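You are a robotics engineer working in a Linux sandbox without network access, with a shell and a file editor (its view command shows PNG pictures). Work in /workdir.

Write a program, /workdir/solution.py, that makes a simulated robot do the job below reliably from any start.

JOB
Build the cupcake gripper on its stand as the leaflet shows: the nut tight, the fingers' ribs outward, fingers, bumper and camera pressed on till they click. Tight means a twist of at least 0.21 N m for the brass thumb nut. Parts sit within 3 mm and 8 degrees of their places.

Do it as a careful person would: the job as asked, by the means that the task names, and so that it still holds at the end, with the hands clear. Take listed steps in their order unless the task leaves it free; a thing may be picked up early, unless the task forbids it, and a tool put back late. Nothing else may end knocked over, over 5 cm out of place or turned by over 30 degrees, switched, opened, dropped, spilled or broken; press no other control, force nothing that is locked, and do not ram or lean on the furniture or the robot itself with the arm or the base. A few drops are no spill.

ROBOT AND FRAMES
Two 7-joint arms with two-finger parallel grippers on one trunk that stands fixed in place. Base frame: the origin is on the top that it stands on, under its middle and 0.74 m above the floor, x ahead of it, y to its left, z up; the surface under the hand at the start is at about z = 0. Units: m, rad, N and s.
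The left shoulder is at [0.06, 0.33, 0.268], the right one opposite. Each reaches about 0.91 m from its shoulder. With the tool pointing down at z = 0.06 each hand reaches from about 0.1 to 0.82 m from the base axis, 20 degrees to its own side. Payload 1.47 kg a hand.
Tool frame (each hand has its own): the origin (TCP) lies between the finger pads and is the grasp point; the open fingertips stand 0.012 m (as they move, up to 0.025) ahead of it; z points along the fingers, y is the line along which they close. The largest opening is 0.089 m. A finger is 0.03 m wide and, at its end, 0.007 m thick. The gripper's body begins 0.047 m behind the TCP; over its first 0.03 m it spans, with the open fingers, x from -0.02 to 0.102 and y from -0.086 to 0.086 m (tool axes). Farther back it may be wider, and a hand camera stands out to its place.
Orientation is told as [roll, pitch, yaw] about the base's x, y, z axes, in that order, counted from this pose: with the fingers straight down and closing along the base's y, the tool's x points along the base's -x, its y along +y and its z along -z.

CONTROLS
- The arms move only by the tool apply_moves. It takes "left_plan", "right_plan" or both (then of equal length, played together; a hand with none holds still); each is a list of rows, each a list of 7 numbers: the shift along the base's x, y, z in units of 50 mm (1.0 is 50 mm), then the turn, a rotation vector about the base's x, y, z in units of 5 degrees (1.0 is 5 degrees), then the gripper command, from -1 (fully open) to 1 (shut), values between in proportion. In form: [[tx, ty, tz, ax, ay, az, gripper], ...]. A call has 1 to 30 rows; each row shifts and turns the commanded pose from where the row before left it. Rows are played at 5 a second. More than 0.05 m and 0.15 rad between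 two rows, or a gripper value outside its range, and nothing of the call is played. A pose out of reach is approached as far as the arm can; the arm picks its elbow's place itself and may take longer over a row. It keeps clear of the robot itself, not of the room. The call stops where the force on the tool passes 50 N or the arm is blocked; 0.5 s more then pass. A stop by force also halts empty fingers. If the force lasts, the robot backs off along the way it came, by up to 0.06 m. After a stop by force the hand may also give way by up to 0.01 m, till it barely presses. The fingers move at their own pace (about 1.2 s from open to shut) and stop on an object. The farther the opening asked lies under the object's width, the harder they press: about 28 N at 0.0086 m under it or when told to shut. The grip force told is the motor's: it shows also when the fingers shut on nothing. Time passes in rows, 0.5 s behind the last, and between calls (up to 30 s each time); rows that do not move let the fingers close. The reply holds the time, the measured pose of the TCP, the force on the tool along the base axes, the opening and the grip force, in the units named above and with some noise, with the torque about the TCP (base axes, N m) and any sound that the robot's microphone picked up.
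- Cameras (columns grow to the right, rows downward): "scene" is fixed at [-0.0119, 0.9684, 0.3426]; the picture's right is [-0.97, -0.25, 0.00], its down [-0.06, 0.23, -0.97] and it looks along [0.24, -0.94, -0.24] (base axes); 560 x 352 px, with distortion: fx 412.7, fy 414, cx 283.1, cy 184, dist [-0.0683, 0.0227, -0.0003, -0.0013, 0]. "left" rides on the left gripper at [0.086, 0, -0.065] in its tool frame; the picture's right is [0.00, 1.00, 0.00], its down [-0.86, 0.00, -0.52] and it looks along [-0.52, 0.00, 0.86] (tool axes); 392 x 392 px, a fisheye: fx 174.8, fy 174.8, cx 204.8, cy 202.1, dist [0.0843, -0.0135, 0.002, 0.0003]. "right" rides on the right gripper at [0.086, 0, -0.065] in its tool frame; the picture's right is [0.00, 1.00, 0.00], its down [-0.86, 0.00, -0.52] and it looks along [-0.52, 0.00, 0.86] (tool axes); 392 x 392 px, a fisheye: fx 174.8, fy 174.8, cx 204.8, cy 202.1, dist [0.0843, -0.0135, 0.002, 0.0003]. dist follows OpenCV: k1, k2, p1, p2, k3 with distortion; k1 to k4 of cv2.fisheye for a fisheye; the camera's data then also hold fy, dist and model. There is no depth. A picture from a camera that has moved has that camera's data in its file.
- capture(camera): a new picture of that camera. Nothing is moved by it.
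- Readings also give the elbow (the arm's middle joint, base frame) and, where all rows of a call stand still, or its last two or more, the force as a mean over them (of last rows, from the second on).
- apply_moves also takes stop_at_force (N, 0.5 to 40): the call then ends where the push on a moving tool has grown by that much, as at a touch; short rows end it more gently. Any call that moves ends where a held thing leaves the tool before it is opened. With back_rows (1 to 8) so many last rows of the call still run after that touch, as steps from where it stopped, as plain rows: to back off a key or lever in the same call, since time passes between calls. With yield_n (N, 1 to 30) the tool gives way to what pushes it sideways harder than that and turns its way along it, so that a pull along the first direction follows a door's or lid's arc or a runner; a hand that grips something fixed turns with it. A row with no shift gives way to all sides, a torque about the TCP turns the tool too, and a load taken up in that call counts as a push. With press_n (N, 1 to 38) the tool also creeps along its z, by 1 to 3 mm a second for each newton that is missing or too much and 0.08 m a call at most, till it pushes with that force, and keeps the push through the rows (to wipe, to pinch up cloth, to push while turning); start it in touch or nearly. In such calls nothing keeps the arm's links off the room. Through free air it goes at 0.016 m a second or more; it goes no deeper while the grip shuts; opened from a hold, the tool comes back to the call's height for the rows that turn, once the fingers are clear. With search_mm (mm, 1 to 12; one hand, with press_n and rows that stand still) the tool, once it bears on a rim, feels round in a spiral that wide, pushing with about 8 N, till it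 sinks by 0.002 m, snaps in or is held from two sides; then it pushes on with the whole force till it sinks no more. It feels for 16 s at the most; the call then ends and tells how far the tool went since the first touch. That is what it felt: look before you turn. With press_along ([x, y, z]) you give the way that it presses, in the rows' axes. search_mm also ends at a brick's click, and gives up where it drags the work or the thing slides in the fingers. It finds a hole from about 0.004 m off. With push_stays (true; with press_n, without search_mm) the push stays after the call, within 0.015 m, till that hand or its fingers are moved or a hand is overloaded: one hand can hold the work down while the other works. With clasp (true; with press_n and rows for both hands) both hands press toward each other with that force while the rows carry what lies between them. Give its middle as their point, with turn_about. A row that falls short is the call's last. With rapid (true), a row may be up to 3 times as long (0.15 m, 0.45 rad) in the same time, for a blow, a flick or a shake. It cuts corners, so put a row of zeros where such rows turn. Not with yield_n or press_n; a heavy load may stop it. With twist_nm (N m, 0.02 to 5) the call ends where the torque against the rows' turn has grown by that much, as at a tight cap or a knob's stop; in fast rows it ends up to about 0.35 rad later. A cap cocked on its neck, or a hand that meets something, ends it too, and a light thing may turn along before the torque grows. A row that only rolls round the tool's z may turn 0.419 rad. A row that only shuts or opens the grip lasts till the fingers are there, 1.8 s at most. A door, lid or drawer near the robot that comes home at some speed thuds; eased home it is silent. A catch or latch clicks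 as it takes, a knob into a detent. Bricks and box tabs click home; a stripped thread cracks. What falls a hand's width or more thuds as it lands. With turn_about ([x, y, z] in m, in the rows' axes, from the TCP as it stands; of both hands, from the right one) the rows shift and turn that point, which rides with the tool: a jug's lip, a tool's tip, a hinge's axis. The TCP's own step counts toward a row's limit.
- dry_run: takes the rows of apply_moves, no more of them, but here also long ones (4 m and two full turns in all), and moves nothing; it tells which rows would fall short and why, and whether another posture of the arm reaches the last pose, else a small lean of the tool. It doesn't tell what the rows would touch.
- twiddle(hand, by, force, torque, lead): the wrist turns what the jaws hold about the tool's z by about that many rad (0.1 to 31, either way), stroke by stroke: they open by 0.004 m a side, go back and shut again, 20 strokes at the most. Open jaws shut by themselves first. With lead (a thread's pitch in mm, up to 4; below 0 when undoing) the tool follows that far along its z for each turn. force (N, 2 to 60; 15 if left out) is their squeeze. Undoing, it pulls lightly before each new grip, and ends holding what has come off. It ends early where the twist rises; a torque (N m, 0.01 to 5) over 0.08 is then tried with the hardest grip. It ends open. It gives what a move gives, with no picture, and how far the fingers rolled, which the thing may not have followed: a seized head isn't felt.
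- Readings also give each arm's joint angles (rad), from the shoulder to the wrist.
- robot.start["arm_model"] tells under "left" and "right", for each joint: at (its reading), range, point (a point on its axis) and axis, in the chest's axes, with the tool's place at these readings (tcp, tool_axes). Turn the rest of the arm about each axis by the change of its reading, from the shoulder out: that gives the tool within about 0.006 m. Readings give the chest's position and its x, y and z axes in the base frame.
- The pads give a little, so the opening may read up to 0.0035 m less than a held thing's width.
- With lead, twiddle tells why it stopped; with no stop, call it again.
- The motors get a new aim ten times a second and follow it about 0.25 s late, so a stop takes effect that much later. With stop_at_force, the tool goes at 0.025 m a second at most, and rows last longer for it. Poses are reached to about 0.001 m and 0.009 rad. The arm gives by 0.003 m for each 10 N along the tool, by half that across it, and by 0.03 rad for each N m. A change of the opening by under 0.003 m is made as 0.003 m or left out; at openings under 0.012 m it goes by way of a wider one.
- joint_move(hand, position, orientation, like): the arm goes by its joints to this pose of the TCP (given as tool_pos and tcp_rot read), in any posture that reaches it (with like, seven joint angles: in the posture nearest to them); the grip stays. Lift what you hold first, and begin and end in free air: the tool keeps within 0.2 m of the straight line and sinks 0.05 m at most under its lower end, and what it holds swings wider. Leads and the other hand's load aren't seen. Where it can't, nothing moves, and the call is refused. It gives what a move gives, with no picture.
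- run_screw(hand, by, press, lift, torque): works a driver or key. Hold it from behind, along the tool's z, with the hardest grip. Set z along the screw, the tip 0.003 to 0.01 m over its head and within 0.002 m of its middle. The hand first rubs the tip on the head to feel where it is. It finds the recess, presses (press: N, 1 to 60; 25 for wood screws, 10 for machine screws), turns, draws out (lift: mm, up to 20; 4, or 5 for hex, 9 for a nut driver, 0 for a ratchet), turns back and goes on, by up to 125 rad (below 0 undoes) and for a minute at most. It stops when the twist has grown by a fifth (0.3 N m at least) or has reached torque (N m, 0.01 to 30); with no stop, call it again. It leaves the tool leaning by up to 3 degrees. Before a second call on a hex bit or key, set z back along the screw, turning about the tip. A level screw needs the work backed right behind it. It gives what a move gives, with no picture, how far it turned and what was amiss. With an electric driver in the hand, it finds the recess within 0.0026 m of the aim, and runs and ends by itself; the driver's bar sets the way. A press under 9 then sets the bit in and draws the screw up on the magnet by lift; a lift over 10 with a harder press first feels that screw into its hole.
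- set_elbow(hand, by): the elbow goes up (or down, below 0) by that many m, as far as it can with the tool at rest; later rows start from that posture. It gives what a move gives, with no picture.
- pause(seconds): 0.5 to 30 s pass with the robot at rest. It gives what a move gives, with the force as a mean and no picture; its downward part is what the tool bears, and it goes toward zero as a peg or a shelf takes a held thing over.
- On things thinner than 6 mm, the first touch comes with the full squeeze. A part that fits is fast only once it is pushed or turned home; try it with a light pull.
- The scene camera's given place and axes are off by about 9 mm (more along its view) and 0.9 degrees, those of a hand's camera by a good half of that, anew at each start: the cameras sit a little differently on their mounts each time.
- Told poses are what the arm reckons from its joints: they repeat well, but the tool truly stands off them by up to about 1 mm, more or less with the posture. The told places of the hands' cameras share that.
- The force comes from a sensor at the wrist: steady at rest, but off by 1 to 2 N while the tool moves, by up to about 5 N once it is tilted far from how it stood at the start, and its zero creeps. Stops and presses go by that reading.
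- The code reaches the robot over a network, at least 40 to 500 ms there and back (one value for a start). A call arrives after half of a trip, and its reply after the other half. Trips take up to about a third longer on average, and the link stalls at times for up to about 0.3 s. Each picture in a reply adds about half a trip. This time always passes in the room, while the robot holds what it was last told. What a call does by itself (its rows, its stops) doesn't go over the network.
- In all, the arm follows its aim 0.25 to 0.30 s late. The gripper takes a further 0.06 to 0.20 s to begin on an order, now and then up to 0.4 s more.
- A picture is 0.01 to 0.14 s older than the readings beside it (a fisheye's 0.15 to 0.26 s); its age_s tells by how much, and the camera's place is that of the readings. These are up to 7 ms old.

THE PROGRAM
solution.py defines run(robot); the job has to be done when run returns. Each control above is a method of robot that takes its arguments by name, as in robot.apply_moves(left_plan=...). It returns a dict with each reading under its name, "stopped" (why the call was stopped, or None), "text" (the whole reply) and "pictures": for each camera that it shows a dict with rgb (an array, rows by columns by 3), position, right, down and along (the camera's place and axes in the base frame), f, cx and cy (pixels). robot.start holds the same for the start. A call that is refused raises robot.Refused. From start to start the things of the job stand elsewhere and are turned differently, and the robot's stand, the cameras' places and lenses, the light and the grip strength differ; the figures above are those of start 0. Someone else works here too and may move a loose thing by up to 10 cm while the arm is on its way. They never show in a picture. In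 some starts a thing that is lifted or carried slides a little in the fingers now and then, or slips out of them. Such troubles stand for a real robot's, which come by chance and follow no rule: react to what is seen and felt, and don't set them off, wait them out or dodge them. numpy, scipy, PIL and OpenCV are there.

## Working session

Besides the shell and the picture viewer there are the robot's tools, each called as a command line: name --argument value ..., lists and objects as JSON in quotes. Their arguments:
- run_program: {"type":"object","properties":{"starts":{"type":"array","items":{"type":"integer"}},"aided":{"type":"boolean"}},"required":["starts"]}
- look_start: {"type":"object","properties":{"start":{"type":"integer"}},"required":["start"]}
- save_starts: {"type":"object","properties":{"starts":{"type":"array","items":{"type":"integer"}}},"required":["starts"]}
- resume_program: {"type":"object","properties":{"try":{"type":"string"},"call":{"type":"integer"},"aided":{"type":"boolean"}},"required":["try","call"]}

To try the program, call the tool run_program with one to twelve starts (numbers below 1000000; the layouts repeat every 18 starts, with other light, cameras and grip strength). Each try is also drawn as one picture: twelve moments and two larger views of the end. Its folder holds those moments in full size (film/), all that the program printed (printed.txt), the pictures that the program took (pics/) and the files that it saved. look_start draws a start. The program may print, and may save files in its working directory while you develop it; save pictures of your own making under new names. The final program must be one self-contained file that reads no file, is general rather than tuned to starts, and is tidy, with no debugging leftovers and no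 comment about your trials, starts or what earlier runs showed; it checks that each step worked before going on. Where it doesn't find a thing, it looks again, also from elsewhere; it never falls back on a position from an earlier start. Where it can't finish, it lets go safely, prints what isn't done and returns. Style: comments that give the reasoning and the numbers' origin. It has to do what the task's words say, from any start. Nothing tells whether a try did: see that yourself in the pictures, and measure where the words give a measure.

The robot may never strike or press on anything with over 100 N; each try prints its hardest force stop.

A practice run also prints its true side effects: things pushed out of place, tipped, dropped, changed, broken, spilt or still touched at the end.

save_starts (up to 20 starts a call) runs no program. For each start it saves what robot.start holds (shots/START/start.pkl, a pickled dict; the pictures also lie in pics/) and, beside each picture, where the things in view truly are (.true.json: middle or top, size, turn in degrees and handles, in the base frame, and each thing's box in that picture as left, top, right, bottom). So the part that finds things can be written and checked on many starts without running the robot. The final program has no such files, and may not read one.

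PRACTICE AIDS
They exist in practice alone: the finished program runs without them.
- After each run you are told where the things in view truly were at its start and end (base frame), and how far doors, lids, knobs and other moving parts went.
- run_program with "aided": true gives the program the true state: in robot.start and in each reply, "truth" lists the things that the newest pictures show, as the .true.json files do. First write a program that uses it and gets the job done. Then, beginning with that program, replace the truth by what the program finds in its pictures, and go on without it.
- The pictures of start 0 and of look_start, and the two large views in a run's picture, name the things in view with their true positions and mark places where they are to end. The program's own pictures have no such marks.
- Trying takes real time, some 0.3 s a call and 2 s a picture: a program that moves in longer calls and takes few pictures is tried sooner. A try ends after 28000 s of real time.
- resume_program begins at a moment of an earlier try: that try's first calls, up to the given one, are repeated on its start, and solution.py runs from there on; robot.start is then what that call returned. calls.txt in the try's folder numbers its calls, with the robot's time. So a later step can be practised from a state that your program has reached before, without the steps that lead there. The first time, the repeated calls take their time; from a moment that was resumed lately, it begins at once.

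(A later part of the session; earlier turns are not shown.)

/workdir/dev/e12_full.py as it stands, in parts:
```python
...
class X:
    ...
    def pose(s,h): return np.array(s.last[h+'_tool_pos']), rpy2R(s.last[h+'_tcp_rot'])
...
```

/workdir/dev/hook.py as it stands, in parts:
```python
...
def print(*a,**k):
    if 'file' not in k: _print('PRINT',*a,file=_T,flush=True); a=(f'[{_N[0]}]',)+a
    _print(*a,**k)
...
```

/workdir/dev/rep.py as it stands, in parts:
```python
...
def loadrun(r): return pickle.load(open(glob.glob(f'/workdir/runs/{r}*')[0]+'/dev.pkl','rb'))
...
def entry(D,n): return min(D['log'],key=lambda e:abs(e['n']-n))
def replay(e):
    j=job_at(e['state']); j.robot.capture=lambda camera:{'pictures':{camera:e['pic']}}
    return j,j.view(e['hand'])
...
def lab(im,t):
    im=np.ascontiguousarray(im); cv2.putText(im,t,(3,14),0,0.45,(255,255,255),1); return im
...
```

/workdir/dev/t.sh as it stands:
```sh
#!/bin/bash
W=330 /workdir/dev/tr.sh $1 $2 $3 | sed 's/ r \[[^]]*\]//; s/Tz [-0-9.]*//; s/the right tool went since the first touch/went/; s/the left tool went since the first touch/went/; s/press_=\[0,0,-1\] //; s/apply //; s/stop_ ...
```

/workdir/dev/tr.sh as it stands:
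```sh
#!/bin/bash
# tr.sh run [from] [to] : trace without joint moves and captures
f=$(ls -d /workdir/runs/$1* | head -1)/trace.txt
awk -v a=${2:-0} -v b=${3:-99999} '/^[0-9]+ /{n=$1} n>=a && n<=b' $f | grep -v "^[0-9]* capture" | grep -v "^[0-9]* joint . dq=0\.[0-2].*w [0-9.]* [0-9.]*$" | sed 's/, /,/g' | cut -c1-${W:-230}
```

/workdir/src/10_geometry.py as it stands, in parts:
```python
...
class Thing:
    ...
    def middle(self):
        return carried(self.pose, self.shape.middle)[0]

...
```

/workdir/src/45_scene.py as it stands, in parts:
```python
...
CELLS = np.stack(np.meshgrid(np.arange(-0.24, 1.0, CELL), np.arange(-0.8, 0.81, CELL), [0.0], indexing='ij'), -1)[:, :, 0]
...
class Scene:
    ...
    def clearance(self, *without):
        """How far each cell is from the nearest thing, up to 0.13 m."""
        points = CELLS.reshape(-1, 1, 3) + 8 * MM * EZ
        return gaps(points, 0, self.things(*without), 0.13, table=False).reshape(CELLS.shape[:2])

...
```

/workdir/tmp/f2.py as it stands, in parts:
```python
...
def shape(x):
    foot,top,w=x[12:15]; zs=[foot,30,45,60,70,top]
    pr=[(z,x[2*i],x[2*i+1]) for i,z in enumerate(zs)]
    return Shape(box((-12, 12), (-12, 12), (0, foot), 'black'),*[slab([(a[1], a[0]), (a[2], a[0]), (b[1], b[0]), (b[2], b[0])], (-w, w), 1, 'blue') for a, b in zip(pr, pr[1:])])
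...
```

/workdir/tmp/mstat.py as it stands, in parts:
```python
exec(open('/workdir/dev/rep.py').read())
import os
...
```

```bash
cd /workdir; awk '$1+0>=425 && $1+0<=480 || (NR>1 && p) {print; p=1} $1+0>480 {exit}' runs/047_start104/trace.txt | cut -c1-230 | grep -v "^$" | head -120
```

```text
425 apply l n=6 d=[-0.3, 0.1, 61.0] g=1.0 p [378.7, 39.8, 86.5] r [0.0, 0.0, 89.9] F [0.2, -0.4, -0.4] Tz -0.01 w 55.4 27.1
426 joint l dq=0.01 q=[0.7, -0.1, 0.1, 2.2, 0.0, 1.0, -0.8] p [379.0, 38.9, 207.0] r [0.0, 0.0, 89.9] F [0.3, -0.2, -0.3] Tz -0.01 w 55.4 27.6
427 joint l dq=0.01 q=[1.0, 0.3, 0.0, 1.8, -0.0, 1.1, 0.2] p [338.9, -131.4, 188.3] r [-0.1, 0.1, 134.7] F [0.2, 0.0, -0.4] Tz -0.01 w 55.1 25.6
428 apply l stop_a=5 n=4 d=[0.5, 0.2, -33.3] g=1.0 p [339.5, -130.8, 154.7] r [-0.1, 0.0, 135.1] F [0.5, 0.0, -0.1] Tz -0.01 w 55.1 25.8
429 capture left
    HELD disc@[339.4, -130.4, 134.2] y15 r0 d0.00 tilt0  truth[-0.4, 0.4, -0.2] yaw171.0 tilt0
430 apply l stop_a=4 n=15 d=[-0.1, -0.4, -34.2] g=1.0 p [339.9, -130.3, 120.8] r [0.4, 0.1, 134.6] F [0.3, -0.4, -0.3] Tz -0.01 w 55.1 25.4
431 apply l n=3 d=[0.0, 0.0, 0.0] g=-0.62 p [339.9, -130.3, 120.9] r [0.4, 0.1, 134.6] F [0.1, -0.4, 0.4] Tz -0.01 w 72.3 0.1
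432 apply l n=6 d=[0.0, 0.0, 65.5] g=-0.62 p [340.3, -130.3, 186.6] r [0.4, 0.1, 134.6] F [0.1, -0.2, 0.3] Tz -0.01 w 72.3 0.1
433 capture left
INSPECT True disc@[339.3, -130.9, 91.5] y14 r0 d0.17 [0.99 0.83]  truth[0.7, 0.9, 0.5] yaw169.0 tilt0 hub hub@[339.3, -130.9, 73.5] y-1 r0 d0.16  truth[0.7, 0.9, 0.5] yaw89.0 tilt0
STATE 433 nut
434 joint l dq=0.01 q=[1.0, 0.2, 0.0, 1.7, 0.0, 1.2, 0.2] p [340.7, -131.0, 247.6] r [0.4, 0.2, 134.6] F [0.3, -0.2, 0.6] Tz -0.01 w 72.3 0.0
435 joint l dq=0.02 q=[0.2, 0.1, 0.0, 1.7, 0.0, 1.3, 0.2] p [568.9, 236.3, 292.9] r [0.2, -0.6, -177.1] F [0.2, -0.3, 0.2] Tz -0.01 w 72.3 0.0
436 joint l dq=0.11 q=[-0.6, 0.1, -0.1, 1.7, 0.0, 1.4, 0.2] p [443.9, 631.2, 336.1] r [0.1, -1.4, -128.6] F [0.1, 0.0, 0.3] Tz 0.0 w 72.3 0.1
437 joint l dq=0.55 q=[-1.0, -0.0, -0.5, 1.6, -0.0, 1.6, 0.2] p [86.9, 784.9, 377.4] r [-0.6, -2.4, -79.9] F [0.0, -0.1, 0.1] Tz -0.01 w 72.3 0.1
438 joint l dq=0.11 q=[-2.3, -0.1, -0.1, 1.6, -0.0, 1.7, 0.2] p [-237.3, 627.9, 415.6] r [-0.9, -3.2, -31.7] F [0.0, -0.1, 0.4] Tz -0.01 w 72.3 0.0
439 joint r dq=0.03 q=[-1.5, -0.1, -0.1, 2.1, -0.0, 1.3, -1.1] p [74.9, -755.1, 274.5] r [-1.7, -0.9, 154.9] F [-0.5, 0.5, -0.7] Tz 0.02 w 71.6 0.2
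440 joint r dq=0.02 q=[-0.7, -0.2, -0.0, 2.5, -0.0, 0.8, -1.5] p [336.7, -576.9, 140.3] r [0.0, 0.1, -134.9] F [-0.4, 0.6, -0.3] Tz 0.01 w 71.6 0.1
441 capture right
    ~ nut@[378.3, -538.1, 8.0] y0 r0 d0.19 by 1.0  truth[0.7, 1.1, -0.0] yaw56.0 tilt0
CHOSE nut@[378.3, -538.1, 8.0] y0 r0 d0.19 right pinch10 lean0 open49 cost0.5/0.1 final=True goal[339.3, -130.9, 103.0] cpu105
442 joint l dq=0.05 q=[-2.4, -0.1, 0.1, 1.6, 0.0, 1.7, 0.2] p [-237.4, 627.8, 415.8] r [-0.9, -3.2, -31.2] F [0.0, -0.1, 0.3] Tz -0.01 w 72.3 0.1
443 joint r dq=0.14 q=[-0.7, -0.1, 0.1, 2.6, 0.0, 0.6, -0.1] p [377.8, -537.7, 88.1] r [0.1, 0.1, 149.9] F [-0.2, 1.0, -1.0] Tz 0.0 w 71.6 0.0
444 apply r n=3 d=[0.0, 0.0, 0.0] g=-0.11 p [377.4, -537.5, 88.3] r [0.1, 0.0, 150.0] F [-0.1, 0.8, -0.2] Tz 0.01 w 49.5 0.0
445 capture right
    ~ nut@[378.1, -538.3, 8.0] y0 r0 d0.16 by 0.3  truth[0.9, 1.3, -0.0] yaw56.0 tilt0
446 apply r stop_a=5 n=5 d=[0.6, -0.6, -47.6] g=-0.11 p [378.4, -538.3, 40.7] r [0.1, 0.0, 150.0] F [-0.3, 0.8, -0.2] Tz 0.01 w 49.5 0.0
447 apply r stop_a=5 n=6 d=[-0.4, 0.2, -12.0] g=-0.11 p [377.9, -537.6, 28.9] r [0.1, 0.0, 150.0] F [-0.4, 0.8, -0.3] Tz 0.0 w 49.5 0.0
448 apply r n=3 d=[0.0, 0.0, 0.0] g=1.0 p [378.1, -537.7, 29.0] r [-0.1, 0.0, 150.1] F [-0.3, 1.1, -0.2] Tz 0.01 w 29.7 27.9
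449 apply r n=5 d=[-0.1, -0.4, 59.7] g=1.0 p [377.8, -538.1, 88.5] r [-0.1, 0.1, 150.0] F [-0.5, 1.2, -0.8] Tz 0.0 w 0.0 7.6 stopped in row 5 (right hand): the held thing left the tool
PRINT Trying again: the nut is no longer held as it was.
450 apply r stop_a=5 n=5 d=[0.0, 0.0, 60.0] g=1.0 p [378.2, -538.2, 148.5] r [-0.1, 0.1, 150.0] F [-0.4, 1.0, -0.1] Tz 0.0 w 0.0 21.6
451 apply r n=3 d=[0.0, 0.0, 0.0] g=-0.35 p [378.1, -538.2, 148.2] r [-0.1, 0.1, 150.1] F [-0.5, 1.0, -0.6] Tz 0.0 w 60.4 0.0
452 joint r dq=0.01 q=[-0.5, -0.4, -0.0, 2.5, -0.0, 1.1, 0.2] p [348.0, -508.5, 231.6] r [-0.2, 0.0, 135.1] F [-0.1, 1.2, -0.4] Tz 0.01 w 60.4 0.1
453 capture right
STATE 453 nut
454 joint r dq=0.04 q=[-0.4, 0.1, -0.0, 2.1, 0.0, 0.8, -0.9] p [531.3, -572.2, 215.6] r [8.6, 8.7, -156.3] F [-0.3, 0.9, -0.2] Tz -0.02 w 60.4 0.0
455 joint r dq=0.01 q=[-0.4, 0.6, -0.0, 1.7, 0.1, 0.4, -2.0] p [694.6, -603.6, 135.4] r [23.8, -8.0, -91.6] F [-0.6, 1.0, -0.6] Tz -0.03 w 60.4 0.1
456 capture right
    - lost nut@[749.6, -567.7, 8.0] y0 r0 d0.40
    + new nut@[743.7, -463.7, 8.0] y0 r0 d0.20  truth[-364.7, -123.3, -0.0] yaw-23.0 tilt180
CHOSE nut@[743.7, -463.7, 8.0] y0 r0 d0.20 right pinch0 lean10 open49 cost2.8/0.3 final=False goal[380.0, 40.0, 0.0] cpu109
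457 joint r dq=0.01 q=[-0.1, 0.7, -0.4, 1.3, 0.4, 0.9, 0.3] p [711.7, -590.0, 181.2] r [-8.7, 12.5, 128.0] F [-0.1, 0.6, -0.3] Tz -0.02 w 60.4 0.1
458 joint r dq=0.04 q=[0.2, 0.8, -0.8, 1.0, 0.6, 1.4, 2.7] p [736.9, -463.5, 271.3] r [0.1, -10.1, -0.2] F [-0.4, 0.9, -0.1] Tz -0.02 w 60.4 0.1
459 joint r dq=0.01 q=[0.3, 0.9, -0.8, 1.3, 0.7, 1.1, 2.6] p [737.6, -462.4, 151.7] r [0.1, -10.2, 0.0] F [0.3, 0.8, -0.1] Tz -0.01 w 60.4 0.1
460 joint r dq=0.09 q=[0.3, 0.9, -0.8, 1.3, 0.7, 1.1, 2.6] p [738.7, -463.8, 139.1] r [0.0, -10.1, -0.1] F [-1.6, 0.3, 2.5] Tz -0.02 w 60.4 0.0 stops so far: 1, the hardest at 50 N stopped (right hand): the force on the tool passe
PRINT Trying again: the right arm stopped on its way: stopped (right hand): the force on the tool passed its limit at 50 N (the readings are from after the stop); the commanded pose is now the measured one.
STATE 460 nut
CHOSE nut@[743.7, -463.7, 8.0] y0 r0 d0.20 right pinch1 lean10 open49 cost1.9/0.2 final=False goal[380.0, 40.0, 0.0] cpu113
461 joint r dq=0.32 q=[-0.0, 0.8, -0.3, 1.3, 0.4, 1.0, 2.6] p [741.1, -468.1, 137.7] r [2.4, -11.8, 6.5] F [-4.8, 1.2, 4.9] Tz 0.1 w 60.4 1.4 stops so far: 2, the hardest at 56 N stopped (right hand): the force on the tool passed 
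PRINT Trying again: the right arm stopped on its way: stopped (right hand): the force on the tool passed its limit at 56 N (the readings are from after the stop); the commanded pose is now the measured one.
STATE 461 nut
CHOSE nut@[743.7, -463.7, 8.0] y0 r0 d0.20 right pinch2 lean10 open49 cost1.5/0.2 final=False goal[380.0, 40.0, 0.0] cpu117
462 joint r dq=0.01 q=[-0.0, 0.7, -0.3, 1.2, 0.4, 1.1, 2.6] p [741.0, -466.3, 197.8] r [2.3, -11.9, 6.6] F [-0.3, 1.0, 0.1] Tz -0.03 w 59.7 0.0 stops so far: 2, the hardest at 56 N
463 joint r dq=0.02 q=[-0.2, 0.7, -0.0, 1.3, 0.2, 1.0, 2.3] p [727.3, -472.4, 151.0] r [-0.1, -10.2, 30.1] F [-0.3, 0.8, -0.2] Tz -0.02 w 59.7 0.0 stops so far: 2, the hardest at 56 N
464 joint r dq=0.04 q=[-0.2, 0.7, -0.0, 1.4, 0.2, 0.9, 2.3] p [725.9, -474.8, 101.4] r [-1.7, -10.4, 30.0] F [-8.9, 5.5, 2.9] Tz -0.06 w 61.7 0.1 stops so far: 3, the hardest at 56 N stopped (right hand): the force on the tool pas
PRINT Trying again: the right arm stopped on its way: stopped (right hand): the force on the tool passed its limit at 50 N (the readings are from after the stop); the commanded pose is now the measured one.
STATE 464 nut
CHOSE nut@[743.7, -463.7, 8.0] y0 r0 d0.20 right pinch11 lean10 open49 cost3.2/0.1 final=False goal[380.0, 40.0, 0.0] cpu120
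465 joint r dq=0.01 q=[-0.2, 0.7, -0.1, 1.3, 0.2, 1.0, 2.3] p [725.3, -474.6, 160.8] r [-1.5, -10.4, 30.0] F [-0.2, 1.0, -0.6] Tz -0.03 w 60.4 0.3 stops so far: 3, the hardest at 56 N
466 joint r dq=0.01 q=[-0.2, 0.6, -0.1, 1.2, 0.2, 1.2, 2.3] p [725.4, -475.6, 220.8] r [-1.5, -10.4, 30.0] F [-0.3, 1.2, -0.4] Tz -0.04 w 60.4 0.0 stops so far: 3, the hardest at 56 N
467 joint r dq=0.05 q=[-0.6, 0.8, 0.7, 1.2, -0.6, 1.2, -2.8] p [731.4, -459.9, 211.7] r [0.2, -10.0, -15.0] F [-0.2, 0.7, -0.5] Tz -0.02 w 60.4 0.1 stops so far: 3, the hardest at 56 N
468 joint r dq=0.02 q=[-0.7, 0.8, 0.7, 1.3, -0.6, 1.1, -2.8] p [731.6, -460.4, 151.3] r [0.1, -9.9, -15.1] F [-0.4, 0.7, -0.4] Tz -0.02 w 60.4 0.1 stops so far: 3, the hardest at 56 N
469 joint r dq=0.06 q=[-0.7, 0.8, 0.7, 1.4, -0.6, 0.9, -2.7] p [738.1, -448.7, 124.4] r [1.6, -11.6, -14.5] F [-4.7, 0.6, -0.9] Tz -0.21 w 62.4 0.7 stops so far: 4, the hardest at 56 N stopped (right hand): the force on the tool p
PRINT Trying again: the right arm stopped on its way: stopped (right hand): the force on the tool passed its limit at 50 N (the readings are from after the stop); the commanded pose is now the measured one.
STATE 469 nut
CHOSE nut@[743.7, -463.7, 8.0] y0 r0 d0.20 right pinch0 lean20 open49 cost1.8/0.3 final=False goal[380.0, 40.0, 0.0] cpu125
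470 joint r dq=0.07 q=[-0.6, 0.1, 0.3, 1.7, -0.3, 1.3, -0.2] p [528.2, -555.3, 303.7] r [15.2, -3.2, 176.0] F [-0.4, 0.8, -0.7] Tz 0.03 w 62.0 0.1 stops so far: 4, the hardest at 56 N
471 joint r dq=0.0 q=[-0.1, 0.4, -0.2, 1.7, 0.3, 1.0, 1.1] p [639.1, -477.6, 160.6] r [-5.7, -6.9, 90.7] F [-0.2, 0.7, -0.3] Tz 0.0 w 62.0 0.1 stops so far: 4, the hardest at 56 N
472 joint r dq=0.01 q=[0.3, 0.8, -0.7, 1.6, 0.9, 0.7, 2.4] p [724.3, -462.8, 88.2] r [0.2, -20.0, 0.2] F [-0.1, 0.7, -0.6] Tz -0.03 w 62.0 0.1 stops so far: 4, the hardest at 56 N
473 apply r n=3 d=[0.0, 0.0, 0.0] g=-0.11 p [723.9, -463.2, 88.3] r [0.2, -20.0, -0.3] F [0.0, 0.8, 0.0] Tz -0.04 w 48.8 0.0 stops so far: 4, the hardest at 56 N
474 capture right
    - lost nut@[743.7, -463.7, 8.0] y0 r0 d0.27
PRINT Trying again: the nut is not where it was.
STATE 474 nut
475 joint r dq=0.01 q=[0.4, 0.7, -0.7, 1.6, 0.8, 0.8, 2.5] p [722.6, -463.5, 147.8] r [0.1, -20.0, -0.3] F [0.0, 0.8, -0.3] Tz -0.04 w 48.8 0.1 stops so far: 4, the hardest at 56 N
476 joint r dq=0.02 q=[0.2, -0.2, -0.3, 2.1, 0.4, 1.2, 1.3] p [504.2, -322.6, 312.0] r [-7.9, -23.7, 93.3] F [0.0, 0.6, -0.2] Tz -0.01 w 48.8 0.0 stops so far: 4, the hardest at 56 N
477 joint r dq=0.01 q=[0.1, -1.1, 0.0, 2.5, 0.0, 1.7, 0.1] p [232.8, -319.4, 330.1] r [0.1, 0.2, -179.9] F [0.0, 0.7, -0.8] Tz 0.01 w 48.8 0.1 stops so far: 4, the hardest at 56 N
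478 apply r n=3 d=[0.0, 0.0, 0.0] g=-0.35 p [232.7, -319.6, 330.1] r [0.1, 0.2, -179.9] F [0.1, 0.4, -0.5] Tz 0.01 w 60.1 0.1 stops so far: 4, the hardest at 56 N
479 capture right
    + new nut@[376.3, -580.2, 8.0] y0 r0 d0.46  truth[2.7, -6.8, -0.0] yaw-23.0 tilt180
480 joint r dq=0.02 q=[-0.6, -0.3, -0.0, 2.6, -0.0, 0.8, 0.1] p [336.3, -540.4, 140.5] r [0.0, -0.2, 135.0] F [-0.4, 0.7, -0.7] Tz 0.01 w 60.1 0.1 stops so far: 4, the hardest at 56 N
481 capture right
```

```bash
cd /workdir; ls runs/047_start104/pics | sed -n 1,400p | grep png | awk -F_ '$1+0>=440 && $1+0<=480' | head -30; ls runs/047_start104/pics | head -20; cat dev/load.py
```

```text
441_right.png
445_right.png
452_right.png
458_right.png
469_left.png
480_left.png
000_left.json
000_left.png
000_right.json
000_right.png
000_scene.json
000_scene.png
005_left.json
005_left.png
008_left.json
008_left.png
012_left.json
012_left.png
016_left.json
016_left.png
019_left.json
019_left.png
023_left.json
023_left.png
036_right.json
036_right.png
import glob,sys,pickle,json
sys.path.insert(0,'/workdir/dev')
for f in sorted(glob.glob(__import__('os').environ.get('SRC','/workdir/src')+'/[0-9]*.py')): exec(compile(open(f).read(),f,'exec'))
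from view import grid,wr
def overlay(patch,things,col=(255,255,0),zoom=1,gain=1.0):
    im=cv2.resize(np.clip(patch.rgb*gain,0,255).astype('u1'),None,fx=zoom,fy=zoom,interpolation=cv2.INTER_CUBIC)
    for t in things:
        for p in t.shape.pieces:
            P=carried(t.pose,p.corners); S=(patch.spots(P)+0.5)*zoom-0.5
            if len(S)<len(P): continue
            S=np.round(S.clip(-5000,5000)*16).astype(int); h=p.hull; eye=(patch.view.eye-t.pose[:3,3])@t.pose[:3,:3]
            front=h.equations[:,:3]@eye+h.equations[:,3]>0
            for i,s in enumerate(h.simplices):
                for k,j in enumerate(h.neighbors[i]):
                    c=h.equations[i,:3]@h.equations[j,:3]
                    if front[i] and (not front[j] or c<0.8):
                        a,b=np.delete(s,k); cv2.line(im,tuple(S[a].tolist()),tuple(S[b].tolist()),col,1,cv2.LINE_AA,4)
    return im
def toolpose(r,h): return frame(Rotation.from_euler('xyz',r[h+'_tcp_rot']).as_matrix()@np.diag([-1.,1,-1]),r[h+'_tool_pos'])
def truepose(t):
    k=[k for n,k in KINDS.items() if t['name'].endswith(n) or (n=='hub' and 'hub' in t['name'])][0]; c=np.array(t['centre']); a=t['yaw']*DEG
    if k.name=='finger' and t['tilt']>45:
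        A=np.array([np.cos(a),np.sin(a),0]); B=np.cross(EZ,A); R=np.c_[A,EZ,-B]; return k,frame(R,c+0.0025*A+0.039*B+[0,0,0.001])
    if k.name=='camera' and t['tilt']>45:
        A=np.array([np.cos(a),np.sin(a),0]); return k,frame(np.c_[-EZ,np.cross(EZ,A),A],c-0.0215*A)
    P=flat(c[0],c[1],a,t['foot_top_z'][0])
    if k.name=='mount': P=P@frame(pos=(0.003,0,0))
    if k.name=='finger': P=P@frame(pos=(0.0025,0,0))
    return k,P
```

```bash
cd /workdir; export OMP_NUM_THREADS=1; cat > tmp/q1.py <<'E'
exec(open('/workdir/dev/rep.py').read())
D=loadrun('047_start104')
ims=[]
for n in (453,456,474):
    e=entry(D,n); j,v=replay(e)
    im=cv2.resize(np.ascontiguousarray(e['pic']['rgb']),None,fx=1.4,fy=1.4)
    ims.append(lab(im,str(n)))
print(j.scene.leaflet.pose.round(3), j.scene.stand.pose.round(3))
e=entry(D,453); j,v=replay(e)
m=np.zeros(CELLS.shape[:2]+(3,),'u1'); m[j.scene.votes>0]=(150,100,60); m[j.scene.votes<0]=(200,200,0)
for p in j.scene.parts+[j.scene.stand]:
    i=np.unravel_index(np.linalg.norm((CELLS-p.middle)[...,:2],axis=-1).argmin(),m.shape[:2]); m[i]=(255,255,255); print(p.middle.round(3), getattr(p,'kind',None) and p.kind.name)
m[j.scene.clearance()<0.005]//=2
m=cv2.resize(m[::-1,::-1],(548,548*62//81),interpolation=cv2.INTER_NEAREST); pad=np.zeros((549,548,3),'u1'); pad[:len(m)]=m
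out=np.vstack([np.hstack(ims[:2])[:549,:1096],np.hstack([ims[2][:549,:548],pad])])
cv2.imwrite('/workdir/tmp/a.png',out[...,::-1])
E
python3 tmp/q1.py
```

```text
[[ 0.998 -0.055  0.     0.507]
 [ 0.055  0.998  0.    -0.104]
 [ 0.     0.     1.     0.   ]
 [ 0.     0.     0.     1.   ]] [[-0.709  0.705  0.     0.339]
 [-0.705 -0.709  0.    -0.131]
 [ 0.     0.     1.     0.   ]
 [ 0.     0.     0.     1.   ]]
[ 0.44  -0.356  0.009] bumper
[ 0.448 -0.105  0.011] finger
[ 0.449 -0.202  0.011] finger
[ 0.143 -0.223  0.011] finger
[ 0.356 -0.302  0.011] finger
[ 0.121 -0.099  0.012] camera
[ 0.339 -0.131  0.073] hub
[ 0.34  -0.089  0.087] mount
[ 0.297 -0.13   0.087] mount
[ 0.382 -0.132  0.087] mount
[ 0.338 -0.173  0.087] mount
[ 0.75  -0.568  0.008] nut
[ 0.339 -0.131  0.092] disc
[ 0.339 -0.131  0.061] None
```

View /workdir/tmp/a.png

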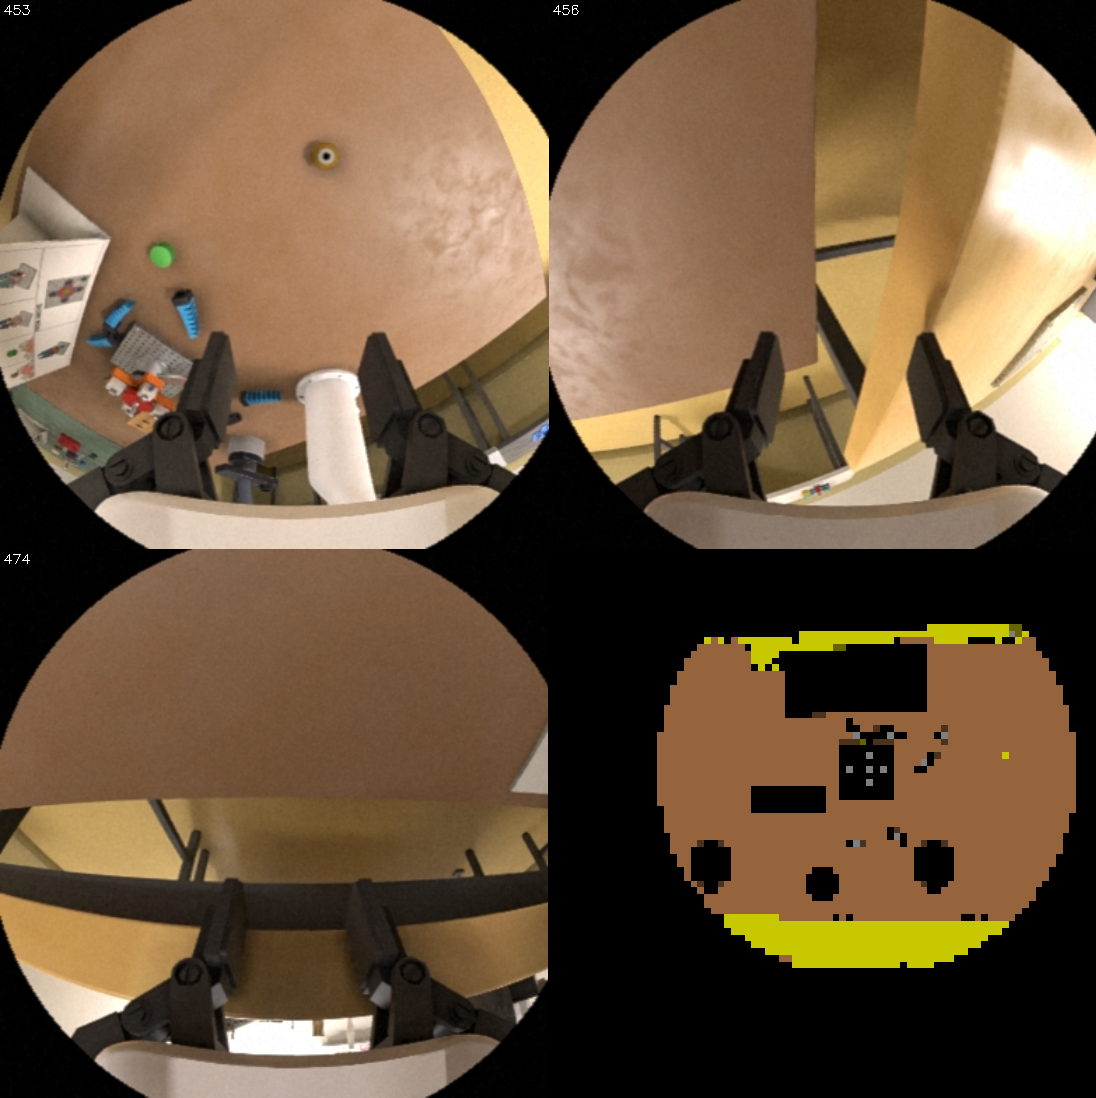

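```bash
cd /workdir; W=200 dev/t.sh 047_start104 479 705 | grep -v "^STATE\|n=3 p" | head -150 | cut -c1-190 | awk 'NR<=14 || /PRINT|CHOSE|HELD|nut@/ || ($1>=636 && $1<=676)'
```

```text
    + new nut@[376.3,-580.2,8.0] y0 r0 d0.46  truth[2.7,-6.8,-0.0] yaw-23.0 tilt180
    - lost nut@[376.3,-580.2,8.0] y0 r0 d0.46
    ~ finger@[449.6,-202.0,11.2] y-0 r2 d0.20 by 0.4  truth[0.4,1.0,-0.2] yaw0.0 tilt92
    + new nut@[-113.9,133.2,8.0] y0 r0 d0.46  truth[492.9,-720.2,-0.0] yaw-23.0 tilt180
    + new nut@[-156.0,88.4,8.0] y0 r0 d0.47  truth[535.0,-675.4,-0.0] yaw-23.0 tilt180
    + new nut@[-136.0,53.7,8.0] y0 r0 d0.48  truth[515.0,-640.7,-0.0] yaw-23.0 tilt180
    - lost nut@[-113.9,133.2,8.0] y0 r0 d0.46
    - lost nut@[-156.0,88.4,8.0] y0 r0 d0.47
    - lost nut@[-136.0,53.7,8.0] y0 r0 d0.48
    + new nut@[380.1,-587.3,8.0] y0 r0 d0.32  truth[-1.1,0.3,-0.0] yaw-23.0 tilt180
    ~ nut@[378.9,-589.0,8.0] y0 r0 d0.19 by 2.2  truth[0.1,2.0,-0.0] yaw-23.0 tilt180
CHOSE nut@[378.9,-589.0,8.0] y0 r0 d0.19 right pinch9 lean0 open49 cost0.4/0.1 final=True goal[339.3,-130.9,103.0] cpu304
636 r s5 n=5 d=[0.4,0.1,-48.6] p [379.2,-587.9,40.7] F [0.0,1.2,-0.3]  w 48.8 0.0 stops so far: 4,the hardest at 56 N
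637 r s5 n=2 d=[-0.4,-0.8,0.0] p [378.7,-589.8,40.6] F [-0.4,1.1,-0.3]  w 48.8 0.0 stops so far: 4,the hardest at 56 N
638 r s5 n=2 d=[0.1,1.1,0.1] p [378.4,-587.7,40.4] F [0.2,1.4,-0.3]  w 48.8 0.1 stops so far: 4,the hardest at 56 N
639 r s5 n=5 d=[0.4,-1.0,-11.7] p [379.4,-589.2,28.8] F [0.0,1.2,-0.6]  w 48.8 0.0 stops so far: 4,the hardest at 56 N
640 r s5 n=2 d=[-0.6,0.5,-0.1] p [378.9,-588.4,28.7] F [0.1,0.9,-0.5]  w 48.8 0.0 stops so far: 4,the hardest at 56 N
642 r n=5 d=[-0.1,-0.1,59.8] p [378.7,-589.3,89.2] F [0.3,1.1,-1.2]  w 29.7 27.5 stops so far: 4,the hardest at 56 N
645 r s5 n=4 d=[0.5,0.7,-32.0] p [340.0,-130.4,158.9] F [-0.1,1.4,-1.3]  w 29.7 28.1 stops so far: 4,the hardest at 56 N
646 r s5 n=2 d=[-1.0,-0.3,-0.2] p [339.3,-129.9,158.4] F [0.0,1.3,-1.2]  w 29.7 27.6 stops so far: 4,the hardest at 56 N
647 r s5 n=2 d=[-0.3,-0.8,0.3] p [338.4,-130.9,159.2] F [-0.1,1.4,-1.4]  w 29.7 27.4 stops so far: 4,the hardest at 56 N
    HELD nut@[338.6,-131.2,138.5] y75 r0 d0.00 tilt0  truth[-0.6,0.2,-0.5] yaw52.0 tilt180
649 r s4 n=13 d=[0.6,0.2,-28.5] p [339.1,-130.3,152.1] F [-0.2,1.4,-0.5]  w 29.7 28.0 stops so far: 4,the hardest at 56 N stopped in row 5: FORCE
650 r press_=8 n=6 p [340.3,-130.0,138.8] F [3.2,2.1,0.0]  w 29.7 28.5 stops so far: 4,the hardest at 56 N
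651 r press_=8 search=3 n=6 p [338.2,-130.8,123.6] F [1.2,1.2,0.5]  w 28.4 28.2 went: [-0.002,-0.0004,-0.0013] stops so far: 4,the hardest at 56 N stopped in row 6: it sank and bears again,o
652 r n=6 d=[0.0,0.0,67.1] p [338.0,-130.2,190.3] F [-0.1,1.1,-1.2]  w 28.4 27.1 stops so far: 4,the hardest at 56 N
PRINT Trying again: the nut slid off its place.
    HELD nut@[380.1,40.3,83.2] y90 r0 d0.00 tilt0  truth[0.9,1.7,0.8] yaw81.0 tilt179
656 r s5 n=6 d=[-0.1,-0.3,-67.2] p [380.2,40.0,36.9] F [0.0,1.3,-1.2]  w 28.4 27.8 stops so far: 4,the hardest at 56 N
657 r s3 n=9 d=[-0.4,0.2,-11.2] p [379.1,39.5,27.8] F [0.2,1.4,-0.5]  w 28.4 28.6 stops so far: 4,the hardest at 56 N stopped in row 9: FORCE
659 r n=6 d=[0.0,0.0,75.0] p [379.1,39.4,102.6] F [-0.1,1.3,-0.7]  w 45.5 0.0 stops so far: 4,the hardest at 56 N
    ~ nut@[381.9,42.4,8.0] y90 r0 d0.17 by 4.1 
CHOSE nut@[381.9,42.4,8.0] y90 r0 d0.17 right pinch9 lean0 open49 cost0.0/0.1 final=True goal[339.3,-130.9,103.0] cpu309
    ~ nut@[381.8,42.3,8.0] y90 r0 d0.16 by 0.2 
664 r s5 n=5 d=[-0.3,-0.4,-47.9] p [381.3,42.2,40.8] F [0.1,1.1,-0.5]  w 49.5 0.1 stops so far: 4,the hardest at 56 N
665 r s5 n=6 d=[0.4,0.4,-12.1] p [382.2,42.8,28.6] F [-0.2,1.1,-0.5]  w 49.5 0.1 stops so far: 4,the hardest at 56 N
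667 r n=6 d=[-0.5,-0.1,60.0] p [381.2,42.9,88.7] F [-0.5,1.1,-1.2]  w 28.4 27.4 stops so far: 4,the hardest at 56 N
670 r s5 n=4 d=[0.4,0.2,-32.2] p [339.3,-130.3,159.0] F [0.0,1.4,-1.2]  w 28.4 27.6 stops so far: 4,the hardest at 56 N
    HELD nut@[338.9,-130.8,138.4] y75 r0 d0.00 tilt0  truth[-1.9,-0.2,-0.4] yaw66.0 tilt179
672 r s4 n=13 d=[0.3,-0.1,-28.4] p [339.7,-130.0,152.0] F [-0.4,1.4,0.0]  w 28.4 27.3 stops so far: 4,the hardest at 56 N stopped in row 5: FORCE
673 r press_=8 n=6 p [340.5,-129.3,152.1] F [-2.3,0.3,7.4]  w 28.4 28.3 stops so far: 4,the hardest at 56 N
674 r press_=8 search=3 n=6 p [342.4,-129.0,124.4] F [-0.3,1.3,0.1]  w 28.4 27.8 went: [0.002,0.0004,-0.0275] stops so far: 4,the hardest at 56 N stopped in row 6: it sank and bears again,or
675 r n=6 d=[0.0,0.0,66.3] p [342.5,-128.8,190.9] F [-0.2,1.2,-1.2]  w 28.4 27.9 stops so far: 4,the hardest at 56 N
PRINT Trying again: the nut slid off its place.
    HELD nut@[340.3,-479.9,83.2] y-0 r0 d0.00 tilt0  truth[-2.3,1.9,-0.2] yaw-9.0 tilt179
    ~ nut@[340.7,-480.6,8.0] y0 r0 d0.17 by 1.1  truth[-1.7,2.6,-0.0] yaw-9.0 tilt180
CHOSE nut@[340.7,-480.6,8.0] y0 r0 d0.17 right pinch10 lean0 open49 cost1.2/0.1 final=True goal[339.3,-130.9,103.0] cpu312
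    ~ nut@[341.0,-480.3,8.0] y0 r0 d0.16 by 0.5  truth[-2.0,2.3,-0.0] yaw-9.0 tilt180
    HELD nut@[339.4,-131.2,137.8] y75 r0 d0.00 tilt0  truth[-2.4,-1.8,-0.8] yaw71.0 tilt180
PRINT Trying again: the nut slid off its place.
```

```bash
cd /workdir; cat src/25_kinds.py
```

```text
class Pinch:
    """A way to take a part: the line that the jaws close along, a point on it between the
    pads, the width, and the half sizes of the patch of the part that the pads may bear on."""

    def __init__(self, axis, point, width, patch, reads=None, worth=1.0, wedged=False, shut=0):
        self.axis, self.point, self.width = unit(axis), np.array(point) * MM, width * MM
        self.reads = (reads or width) * MM      # the opening that is told while it is held
        self.worth, self.wedged, self.shut = worth, wedged, shut * MM       # shut: the opening to ask for
        across = unit(np.cross(self.axis, EZ)) if abs(self.axis[2]) < 0.9 else EX
        grid = np.array(list(itertools.product(np.linspace(-1, 1, 9), repeat=2))) * patch * MM
        self.patch = grid @ np.array([across, np.cross(across, self.axis)])


def round_pinches(height, width, half_length, reads=None):
    """Across a round part, every 15 degrees."""
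    return [Pinch(turn(a * EZ) @ EY, (0, 0, height), width, (0.5, half_length), reads)
            for a in np.arange(0, 180, 15) * DEG]


class Kind:
    """A kind of part. Its rests are the frames in which it can lie on a level top, the
    upright one first; `laid_out` are directions of it that may point down when it is laid out."""

    def __init__(self, name, count, shape, paints, period, laid_out, pinches):
        self.name, self.count, self.shape, self.paints = name, count, shape, paints
        self.period, self.pinches = period, pinches      # it looks the same turned by period; 0: round
        self.skin = shape.skin(5 * MM)
        weights = [p.hull.volume for p in shape.pieces]
        self.mass_centre = np.average([p.middle for p in shape.pieces], axis=0, weights=weights)
        self.rests = self.stable_frames()
        self.usual = [self.rest_of(frame(levelling(down))) for down in laid_out]

    def stable_frames(self):
        """A face of the hull is a rest where any tilt of up to 15 degrees lifts the centre of mass."""
        arms, downs = self.shape.corners - self.mass_centre, [-EZ]
        reversible = len({p.paint for p in self.shape.pieces}) == 1
        too_flat = self.shape.corners[:, 2].max() < self.shape.radius / 2       # to stay on its edge
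        tilts = np.array([turn(by * DEG * turn(a * EZ) @ EX) @ -EZ
                          for a in np.arange(0, 360, 10) * DEG for by in (0.5, 15)])
        for down in ConvexHull(arms).equations[:, :3]:
            if self.period == 0:
                down = np.array([np.hypot(down[0], down[1]), 0, down[2]])
                steady = abs(down[2]) < 0.01 or abs(down[2]) > 0.99
            else:
                steady = (arms @ (tilts @ levelling(down)).T).max(0).min() > (arms @ down).max()
            if steady and not too_flat and not (reversible and down[2] > 0.9) \
                    and max(down @ d for d in downs) < 0.98:
                downs.append(down)
        rots = [levelling(d) for d in downs]
        return [frame(r, (0, 0, -(self.shape.corners @ r[2]).min())) for r in rots]

    def rest_of(self, pose):
        downs = np.array([r[2, :3] for r in self.rests])
        if self.period == 0:
            return int(np.argmin(abs(downs[:, 2] - pose[2, 2])))
        return int(np.argmax(downs @ pose[2, :3]))

    def twin(self, pose, old):
        """Of the poses that look the same as one, the nearest to an older one."""
        angle = rotation_between(pose, old) @ pose[:3, 2]
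        return pose @ flat(0, 0, angle - (wrap(angle, self.period) if self.period else 0))

    def lying(self, rest, spot, yaw, level=0.0):
        """Its frame in a rest, with its middle over a spot."""
        pose = flat(0, 0, yaw, level) @ self.rests[rest]
        return shifted(pose, [*(spot[:2] - carried(pose, self.shape.middle)[0, :2]), 0])


KINDS = {k.name: k for k in (
    # Across a diagonal the pads wedge into the corners between the hub's arms and centre it.
    Kind('hub', 1, HUB, ['orange'], 90 * DEG, [-EZ],
         [Pinch((s, 1, 0), (0, 0, 7.5), 78, (15, 7.5), wedged=True) for s in (1, -1)]
         + [Pinch(turn(a * EZ) @ EY, turn(a * EZ) @ (46, 0, 7.5), 34, (15, 7.5), worth=0.6)
            for a in np.arange(4) * 90 * DEG]),
    Kind('mount', 4, MOUNT, ['white'], 360 * DEG, [-EZ],
         [Pinch(EY, (0, 0, 21), 23.5, (13, 8)), Pinch(EX, (0, 0, 34), 12, (4, 3.5), worth=0.4),
          Pinch(EX, (-2.75, 0, 18.5), 50.5, (4, 4), worth=0.5), Pinch(EZ, (0, 0, 19), 38, (6, 4), worth=0.6)]),
    Kind('disc', 1, DISC, ['red'], 0, [-EZ], round_pinches(4.5, 56, 4.5)),
    Kind('nut', 1, NUT, ['brass'], 0, [-EZ],
         round_pinches(11, 29.2, 5) + [Pinch(EZ, (0, 0, 8), 16, (7, 7), worth=0.7)]),
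    Kind('bumper', 1, BUMPER, ['green'], 0, [-EZ],
         round_pinches(8.5, 32, 8.5) + [Pinch(EZ, (0, 0, 8.5), 17, (10, 10), worth=0.7)]),
    # The fingers' rubber gives by 6 mm in the grip. Lengthwise a finger bends, so the jaws stop short.
    Kind('finger', 4, FINGER, ['blue', 'cool'], 360 * DEG, [EY, -EY],
         [Pinch(EY, (-3, 0, 42), 20, (8, 18), reads=14), Pinch(EX, (0, 0, 7), 24, (12, 6), reads=18),
          Pinch((1, 0, 0.12), (-3, 0, 34), 18, (10, 12), reads=12.5, worth=0.5),
          Pinch(EZ, (-8, 0, 38.5), 77.5, (4, 10), reads=66, worth=0.1, shut=64)]),
    Kind('camera', 1, CAMERA, ['black', 'grey'], 0, [EX],
         round_pinches(18.5, 24, 18) + [Pinch(EZ, (0, 0, 21.5), 43, (6, 6), worth=0.5)]))}


class Part(Thing):
    """A part of the job, as far as it is known."""

    def __init__(self, kind, pose, seen_from):
        super().__init__(kind.shape, pose)
        self.kind, self.seen_from = kind, seen_from      # how far off the camera was
        self.fitted = False
        self.handled = False        # then it may lie in any rest
        self.askew = False          # the last grip found it wider than it seemed
        self.passed_over = False    # no move was found for it, so it may be something else
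        self.misses = 0             # how often a grip at it has failed
        self.slides = 0             # how often it was seen to have slid in the jaws
        self.sights = []            # the best near picture of it where it lies, if there is one

    def apart(self, pose):
        """How far a corner of it would move at most, if it took another pose."""
        return np.linalg.norm(carried(self.pose, self.shape.corners) - carried(pose, self.shape.corners), axis=1).max()
```

```bash
cd /workdir; export OMP_NUM_THREADS=1; cat dev/sub.py; ls -la runs/04[3-7]*/dev.pkl | awk '{print $5/1e6, $9}' | head -50; sed -n 215,296p src/60_plan.py
```

```text
def sub(f,a,b):
    import glob
    f=f if '/' in f else glob.glob(f'/workdir/src/{f}*.py')[0]
    s=open(f).read(); assert s.count(a)==1,(f,s.count(a),a); open(f,'w').write(s.replace(a,b))
def between(f,a,b,new):
    import glob
    f=f if '/' in f else glob.glob(f'/workdir/src/{f}*.py')[0]
    s=open(f).read(); i=s.index(a); j=s.index(b,i) if b else len(s); open(f,'w').write(s[:i]+new+s[j:])
76.7109 runs/043_start100/dev.pkl
93.805 runs/043_start101/dev.pkl
80.6577 runs/043_start102/dev.pkl
79.3841 runs/043_start104/dev.pkl
107.281 runs/043_start105/dev.pkl
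63.2502 runs/043_start79/dev.pkl
141.253 runs/043_start87/dev.pkl
69.1734 runs/043_start94/dev.pkl
78.9803 runs/043_start97/dev.pkl
58.3294 runs/043_start99/dev.pkl
56.4545 runs/045_start87/dev.pkl
40.0772 runs/045_start88/dev.pkl
215.103 runs/046_start89/dev.pkl
53.8154 runs/046_start90/dev.pkl
67.3425 runs/046_start91/dev.pkl
45.3812 runs/046_start92/dev.pkl
78.3826 runs/046_start93/dev.pkl
37.6518 runs/046_start94/dev.pkl
50.0648 runs/046_start95/dev.pkl
99.5479 runs/046_start96/dev.pkl
71.6508 runs/047_start100/dev.pkl
91.1438 runs/047_start102/dev.pkl
80.816 runs/047_start103/dev.pkl
86.9126 runs/047_start104/dev.pkl
75.7128 runs/047_start97/dev.pkl
115.991 runs/047_start98/dev.pkl
455.939 runs/047_start99/dev.pkl
        return None

    def is_open(self, visit, part, pinch, grip, taking):
        """Whether the arm gets to a visit from the high posture, and back there."""
        if visit.is_open is None:
            high = np.array([0, *HIGH_POSTURE, visit.first[6]])
            empty = self.room(visit.hand, visit.opening, [part])
            loaded = self.room(visit.hand, pinch.reads, load=carried(inverse(grip), part.kind.skin))
            before, after = (empty, loaded) if taking else (loaded, empty)
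            visit.is_open = before.route(visit.first, high) is not None and after.route(visit.last, high) is not None
        return visit.is_open

    def fitting(self, part, step, seats, first_only=False):
        """The best move of an upright part straight to one of the seats, or None."""
        moves, rise = [], step.rim - step.depth + 0.04
        for pinch, frames, worths in fitting_grips(step):
            for grip, take in self.takes(part, pinch, frames, worths):
                for seat in seats:
                    goal = shifted(seat, (step.depth - step.seat) * EZ)
                    key = (take.hand, *np.round(goal @ grip, 3).ravel())
                    if key not in self.seat_visits:
                        self.seat_visits[key] = self.leaves(take.hand, part.kind, pinch, grip, goal, rise)
                    if self.seat_visits[key]:
                        moves.append(Move(pinch, grip, take, self.seat_visits[key], goal, True))
            if moves and first_only:
                return moves[0]
        moves.sort(key=lambda m: m.take.cost + 2 * m.leave.cost + 0.2 * np.linalg.norm(m.take.last - m.leave.first))
        return next((m for m in moves if self.is_open(m.take, part, m.pinch, m.grip, True)
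                     and self.is_open(m.leave, Part(part.kind, m.goal, 0), m.pinch, m.grip, False)), None)

    def better_rests(self, part):
        counts = moves_to_upright(part.kind)
        return [r for r in np.argsort(counts) if counts[r] < counts[part.kind.rest_of(part.pose)]]

    def gets_on(self, part, step, seats):
        """Whether a part that lay so could then be fitted, or at least turned toward upright."""
        if part.kind.rest_of(part.pose) == 0:
            return self.fitting(part, step, seats, first_only=True) is not None
        return any(self.takes(part, *grips) for rest in self.better_rests(part)
                   for grips in itertools.islice(moving_grips(part, part.kind.pinches, rest), 8))

    def places(self, hand, kind, pinch, grip, rest, posture):
        """Ways to set a held part down in a rest, as (visit, goal): up to four for each free
        spot, those that strain the arm last."""
        loaded, strained = self.room(hand, pinch.reads, load=carried(inverse(grip), kind.skin)), []

        def usable(ways):
            return (way for way in ways if self.is_open(way[0], Part(kind, way[1], 0), pinch, grip, False))
        for spot in self.spots:
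            goals = [kind.lying(rest, spot, yaw) for yaw in np.arange(0, 360, 30) * DEG]
            clear = gaps(carried(np.array(goals) @ grip, loaded.points), loaded.radii, self.things, table=False)
            ways = [(self.leaves(hand, kind, pinch, grip, goal, DANGLE), goal) for goal, gap in zip(goals, clear) if gap > 0.012]
            ways = sorted((way for way in ways if way[0]),
                          key=lambda way: way[0].cost + 0.3 * np.linalg.norm(posture - way[0].first))[:4]
            strained += [way for way in ways if way[0].cost > 2.5]
            yield from usable(way for way in ways if way[0].cost <= 2.5)
        yield from usable(sorted(strained, key=lambda way: way[0].cost))

    def setting_down(self, part, pinches, rest, step, seats):
        """A move to a free place on the table, in a given rest, from where the job gets on."""
        takes = ((pinch, grip, take) for pinch, frames, worths in moving_grips(part, pinches, rest)
                 for grip, take in self.takes(part, pinch, frames, worths) if self.is_open(take, part, pinch, grip, True))
        for pinch, grip, take in itertools.islice(takes, 16):
            for leave, goal in self.places(take.hand, part.kind, pinch, grip, rest, take.last):
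                if self.gets_on(Part(part.kind, goal, 0), step, seats):
                    return Move(pinch, grip, take, leave, goal, False)
        return None

    def next_move(self, part, step, seats):
        """Fit the part if that can be done now; else turn it toward upright; else move it into the open.
        One that has landed on something isn't seen as well, so it is first fetched down to the table."""
        rest = part.kind.rest_of(part.pose)
        if (part.pose - part.kind.rests[rest])[2] @ np.r_[part.kind.mass_centre, 1] > 2 * MM:
            move = self.rough_move(part, step, seats)
        else:
            move = self.fitting(part, step, seats) if rest == 0 else None
        for new_rest in self.better_rests(part) + [rest]:
            move = move or self.setting_down(part, part.kind.pinches, new_rest, step, seats)
        return move

    def rough_move(self, part, step, seats):
        return self.setting_down(part, rough_pinches(part), part.kind.rest_of(part.pose), step, seats)
```

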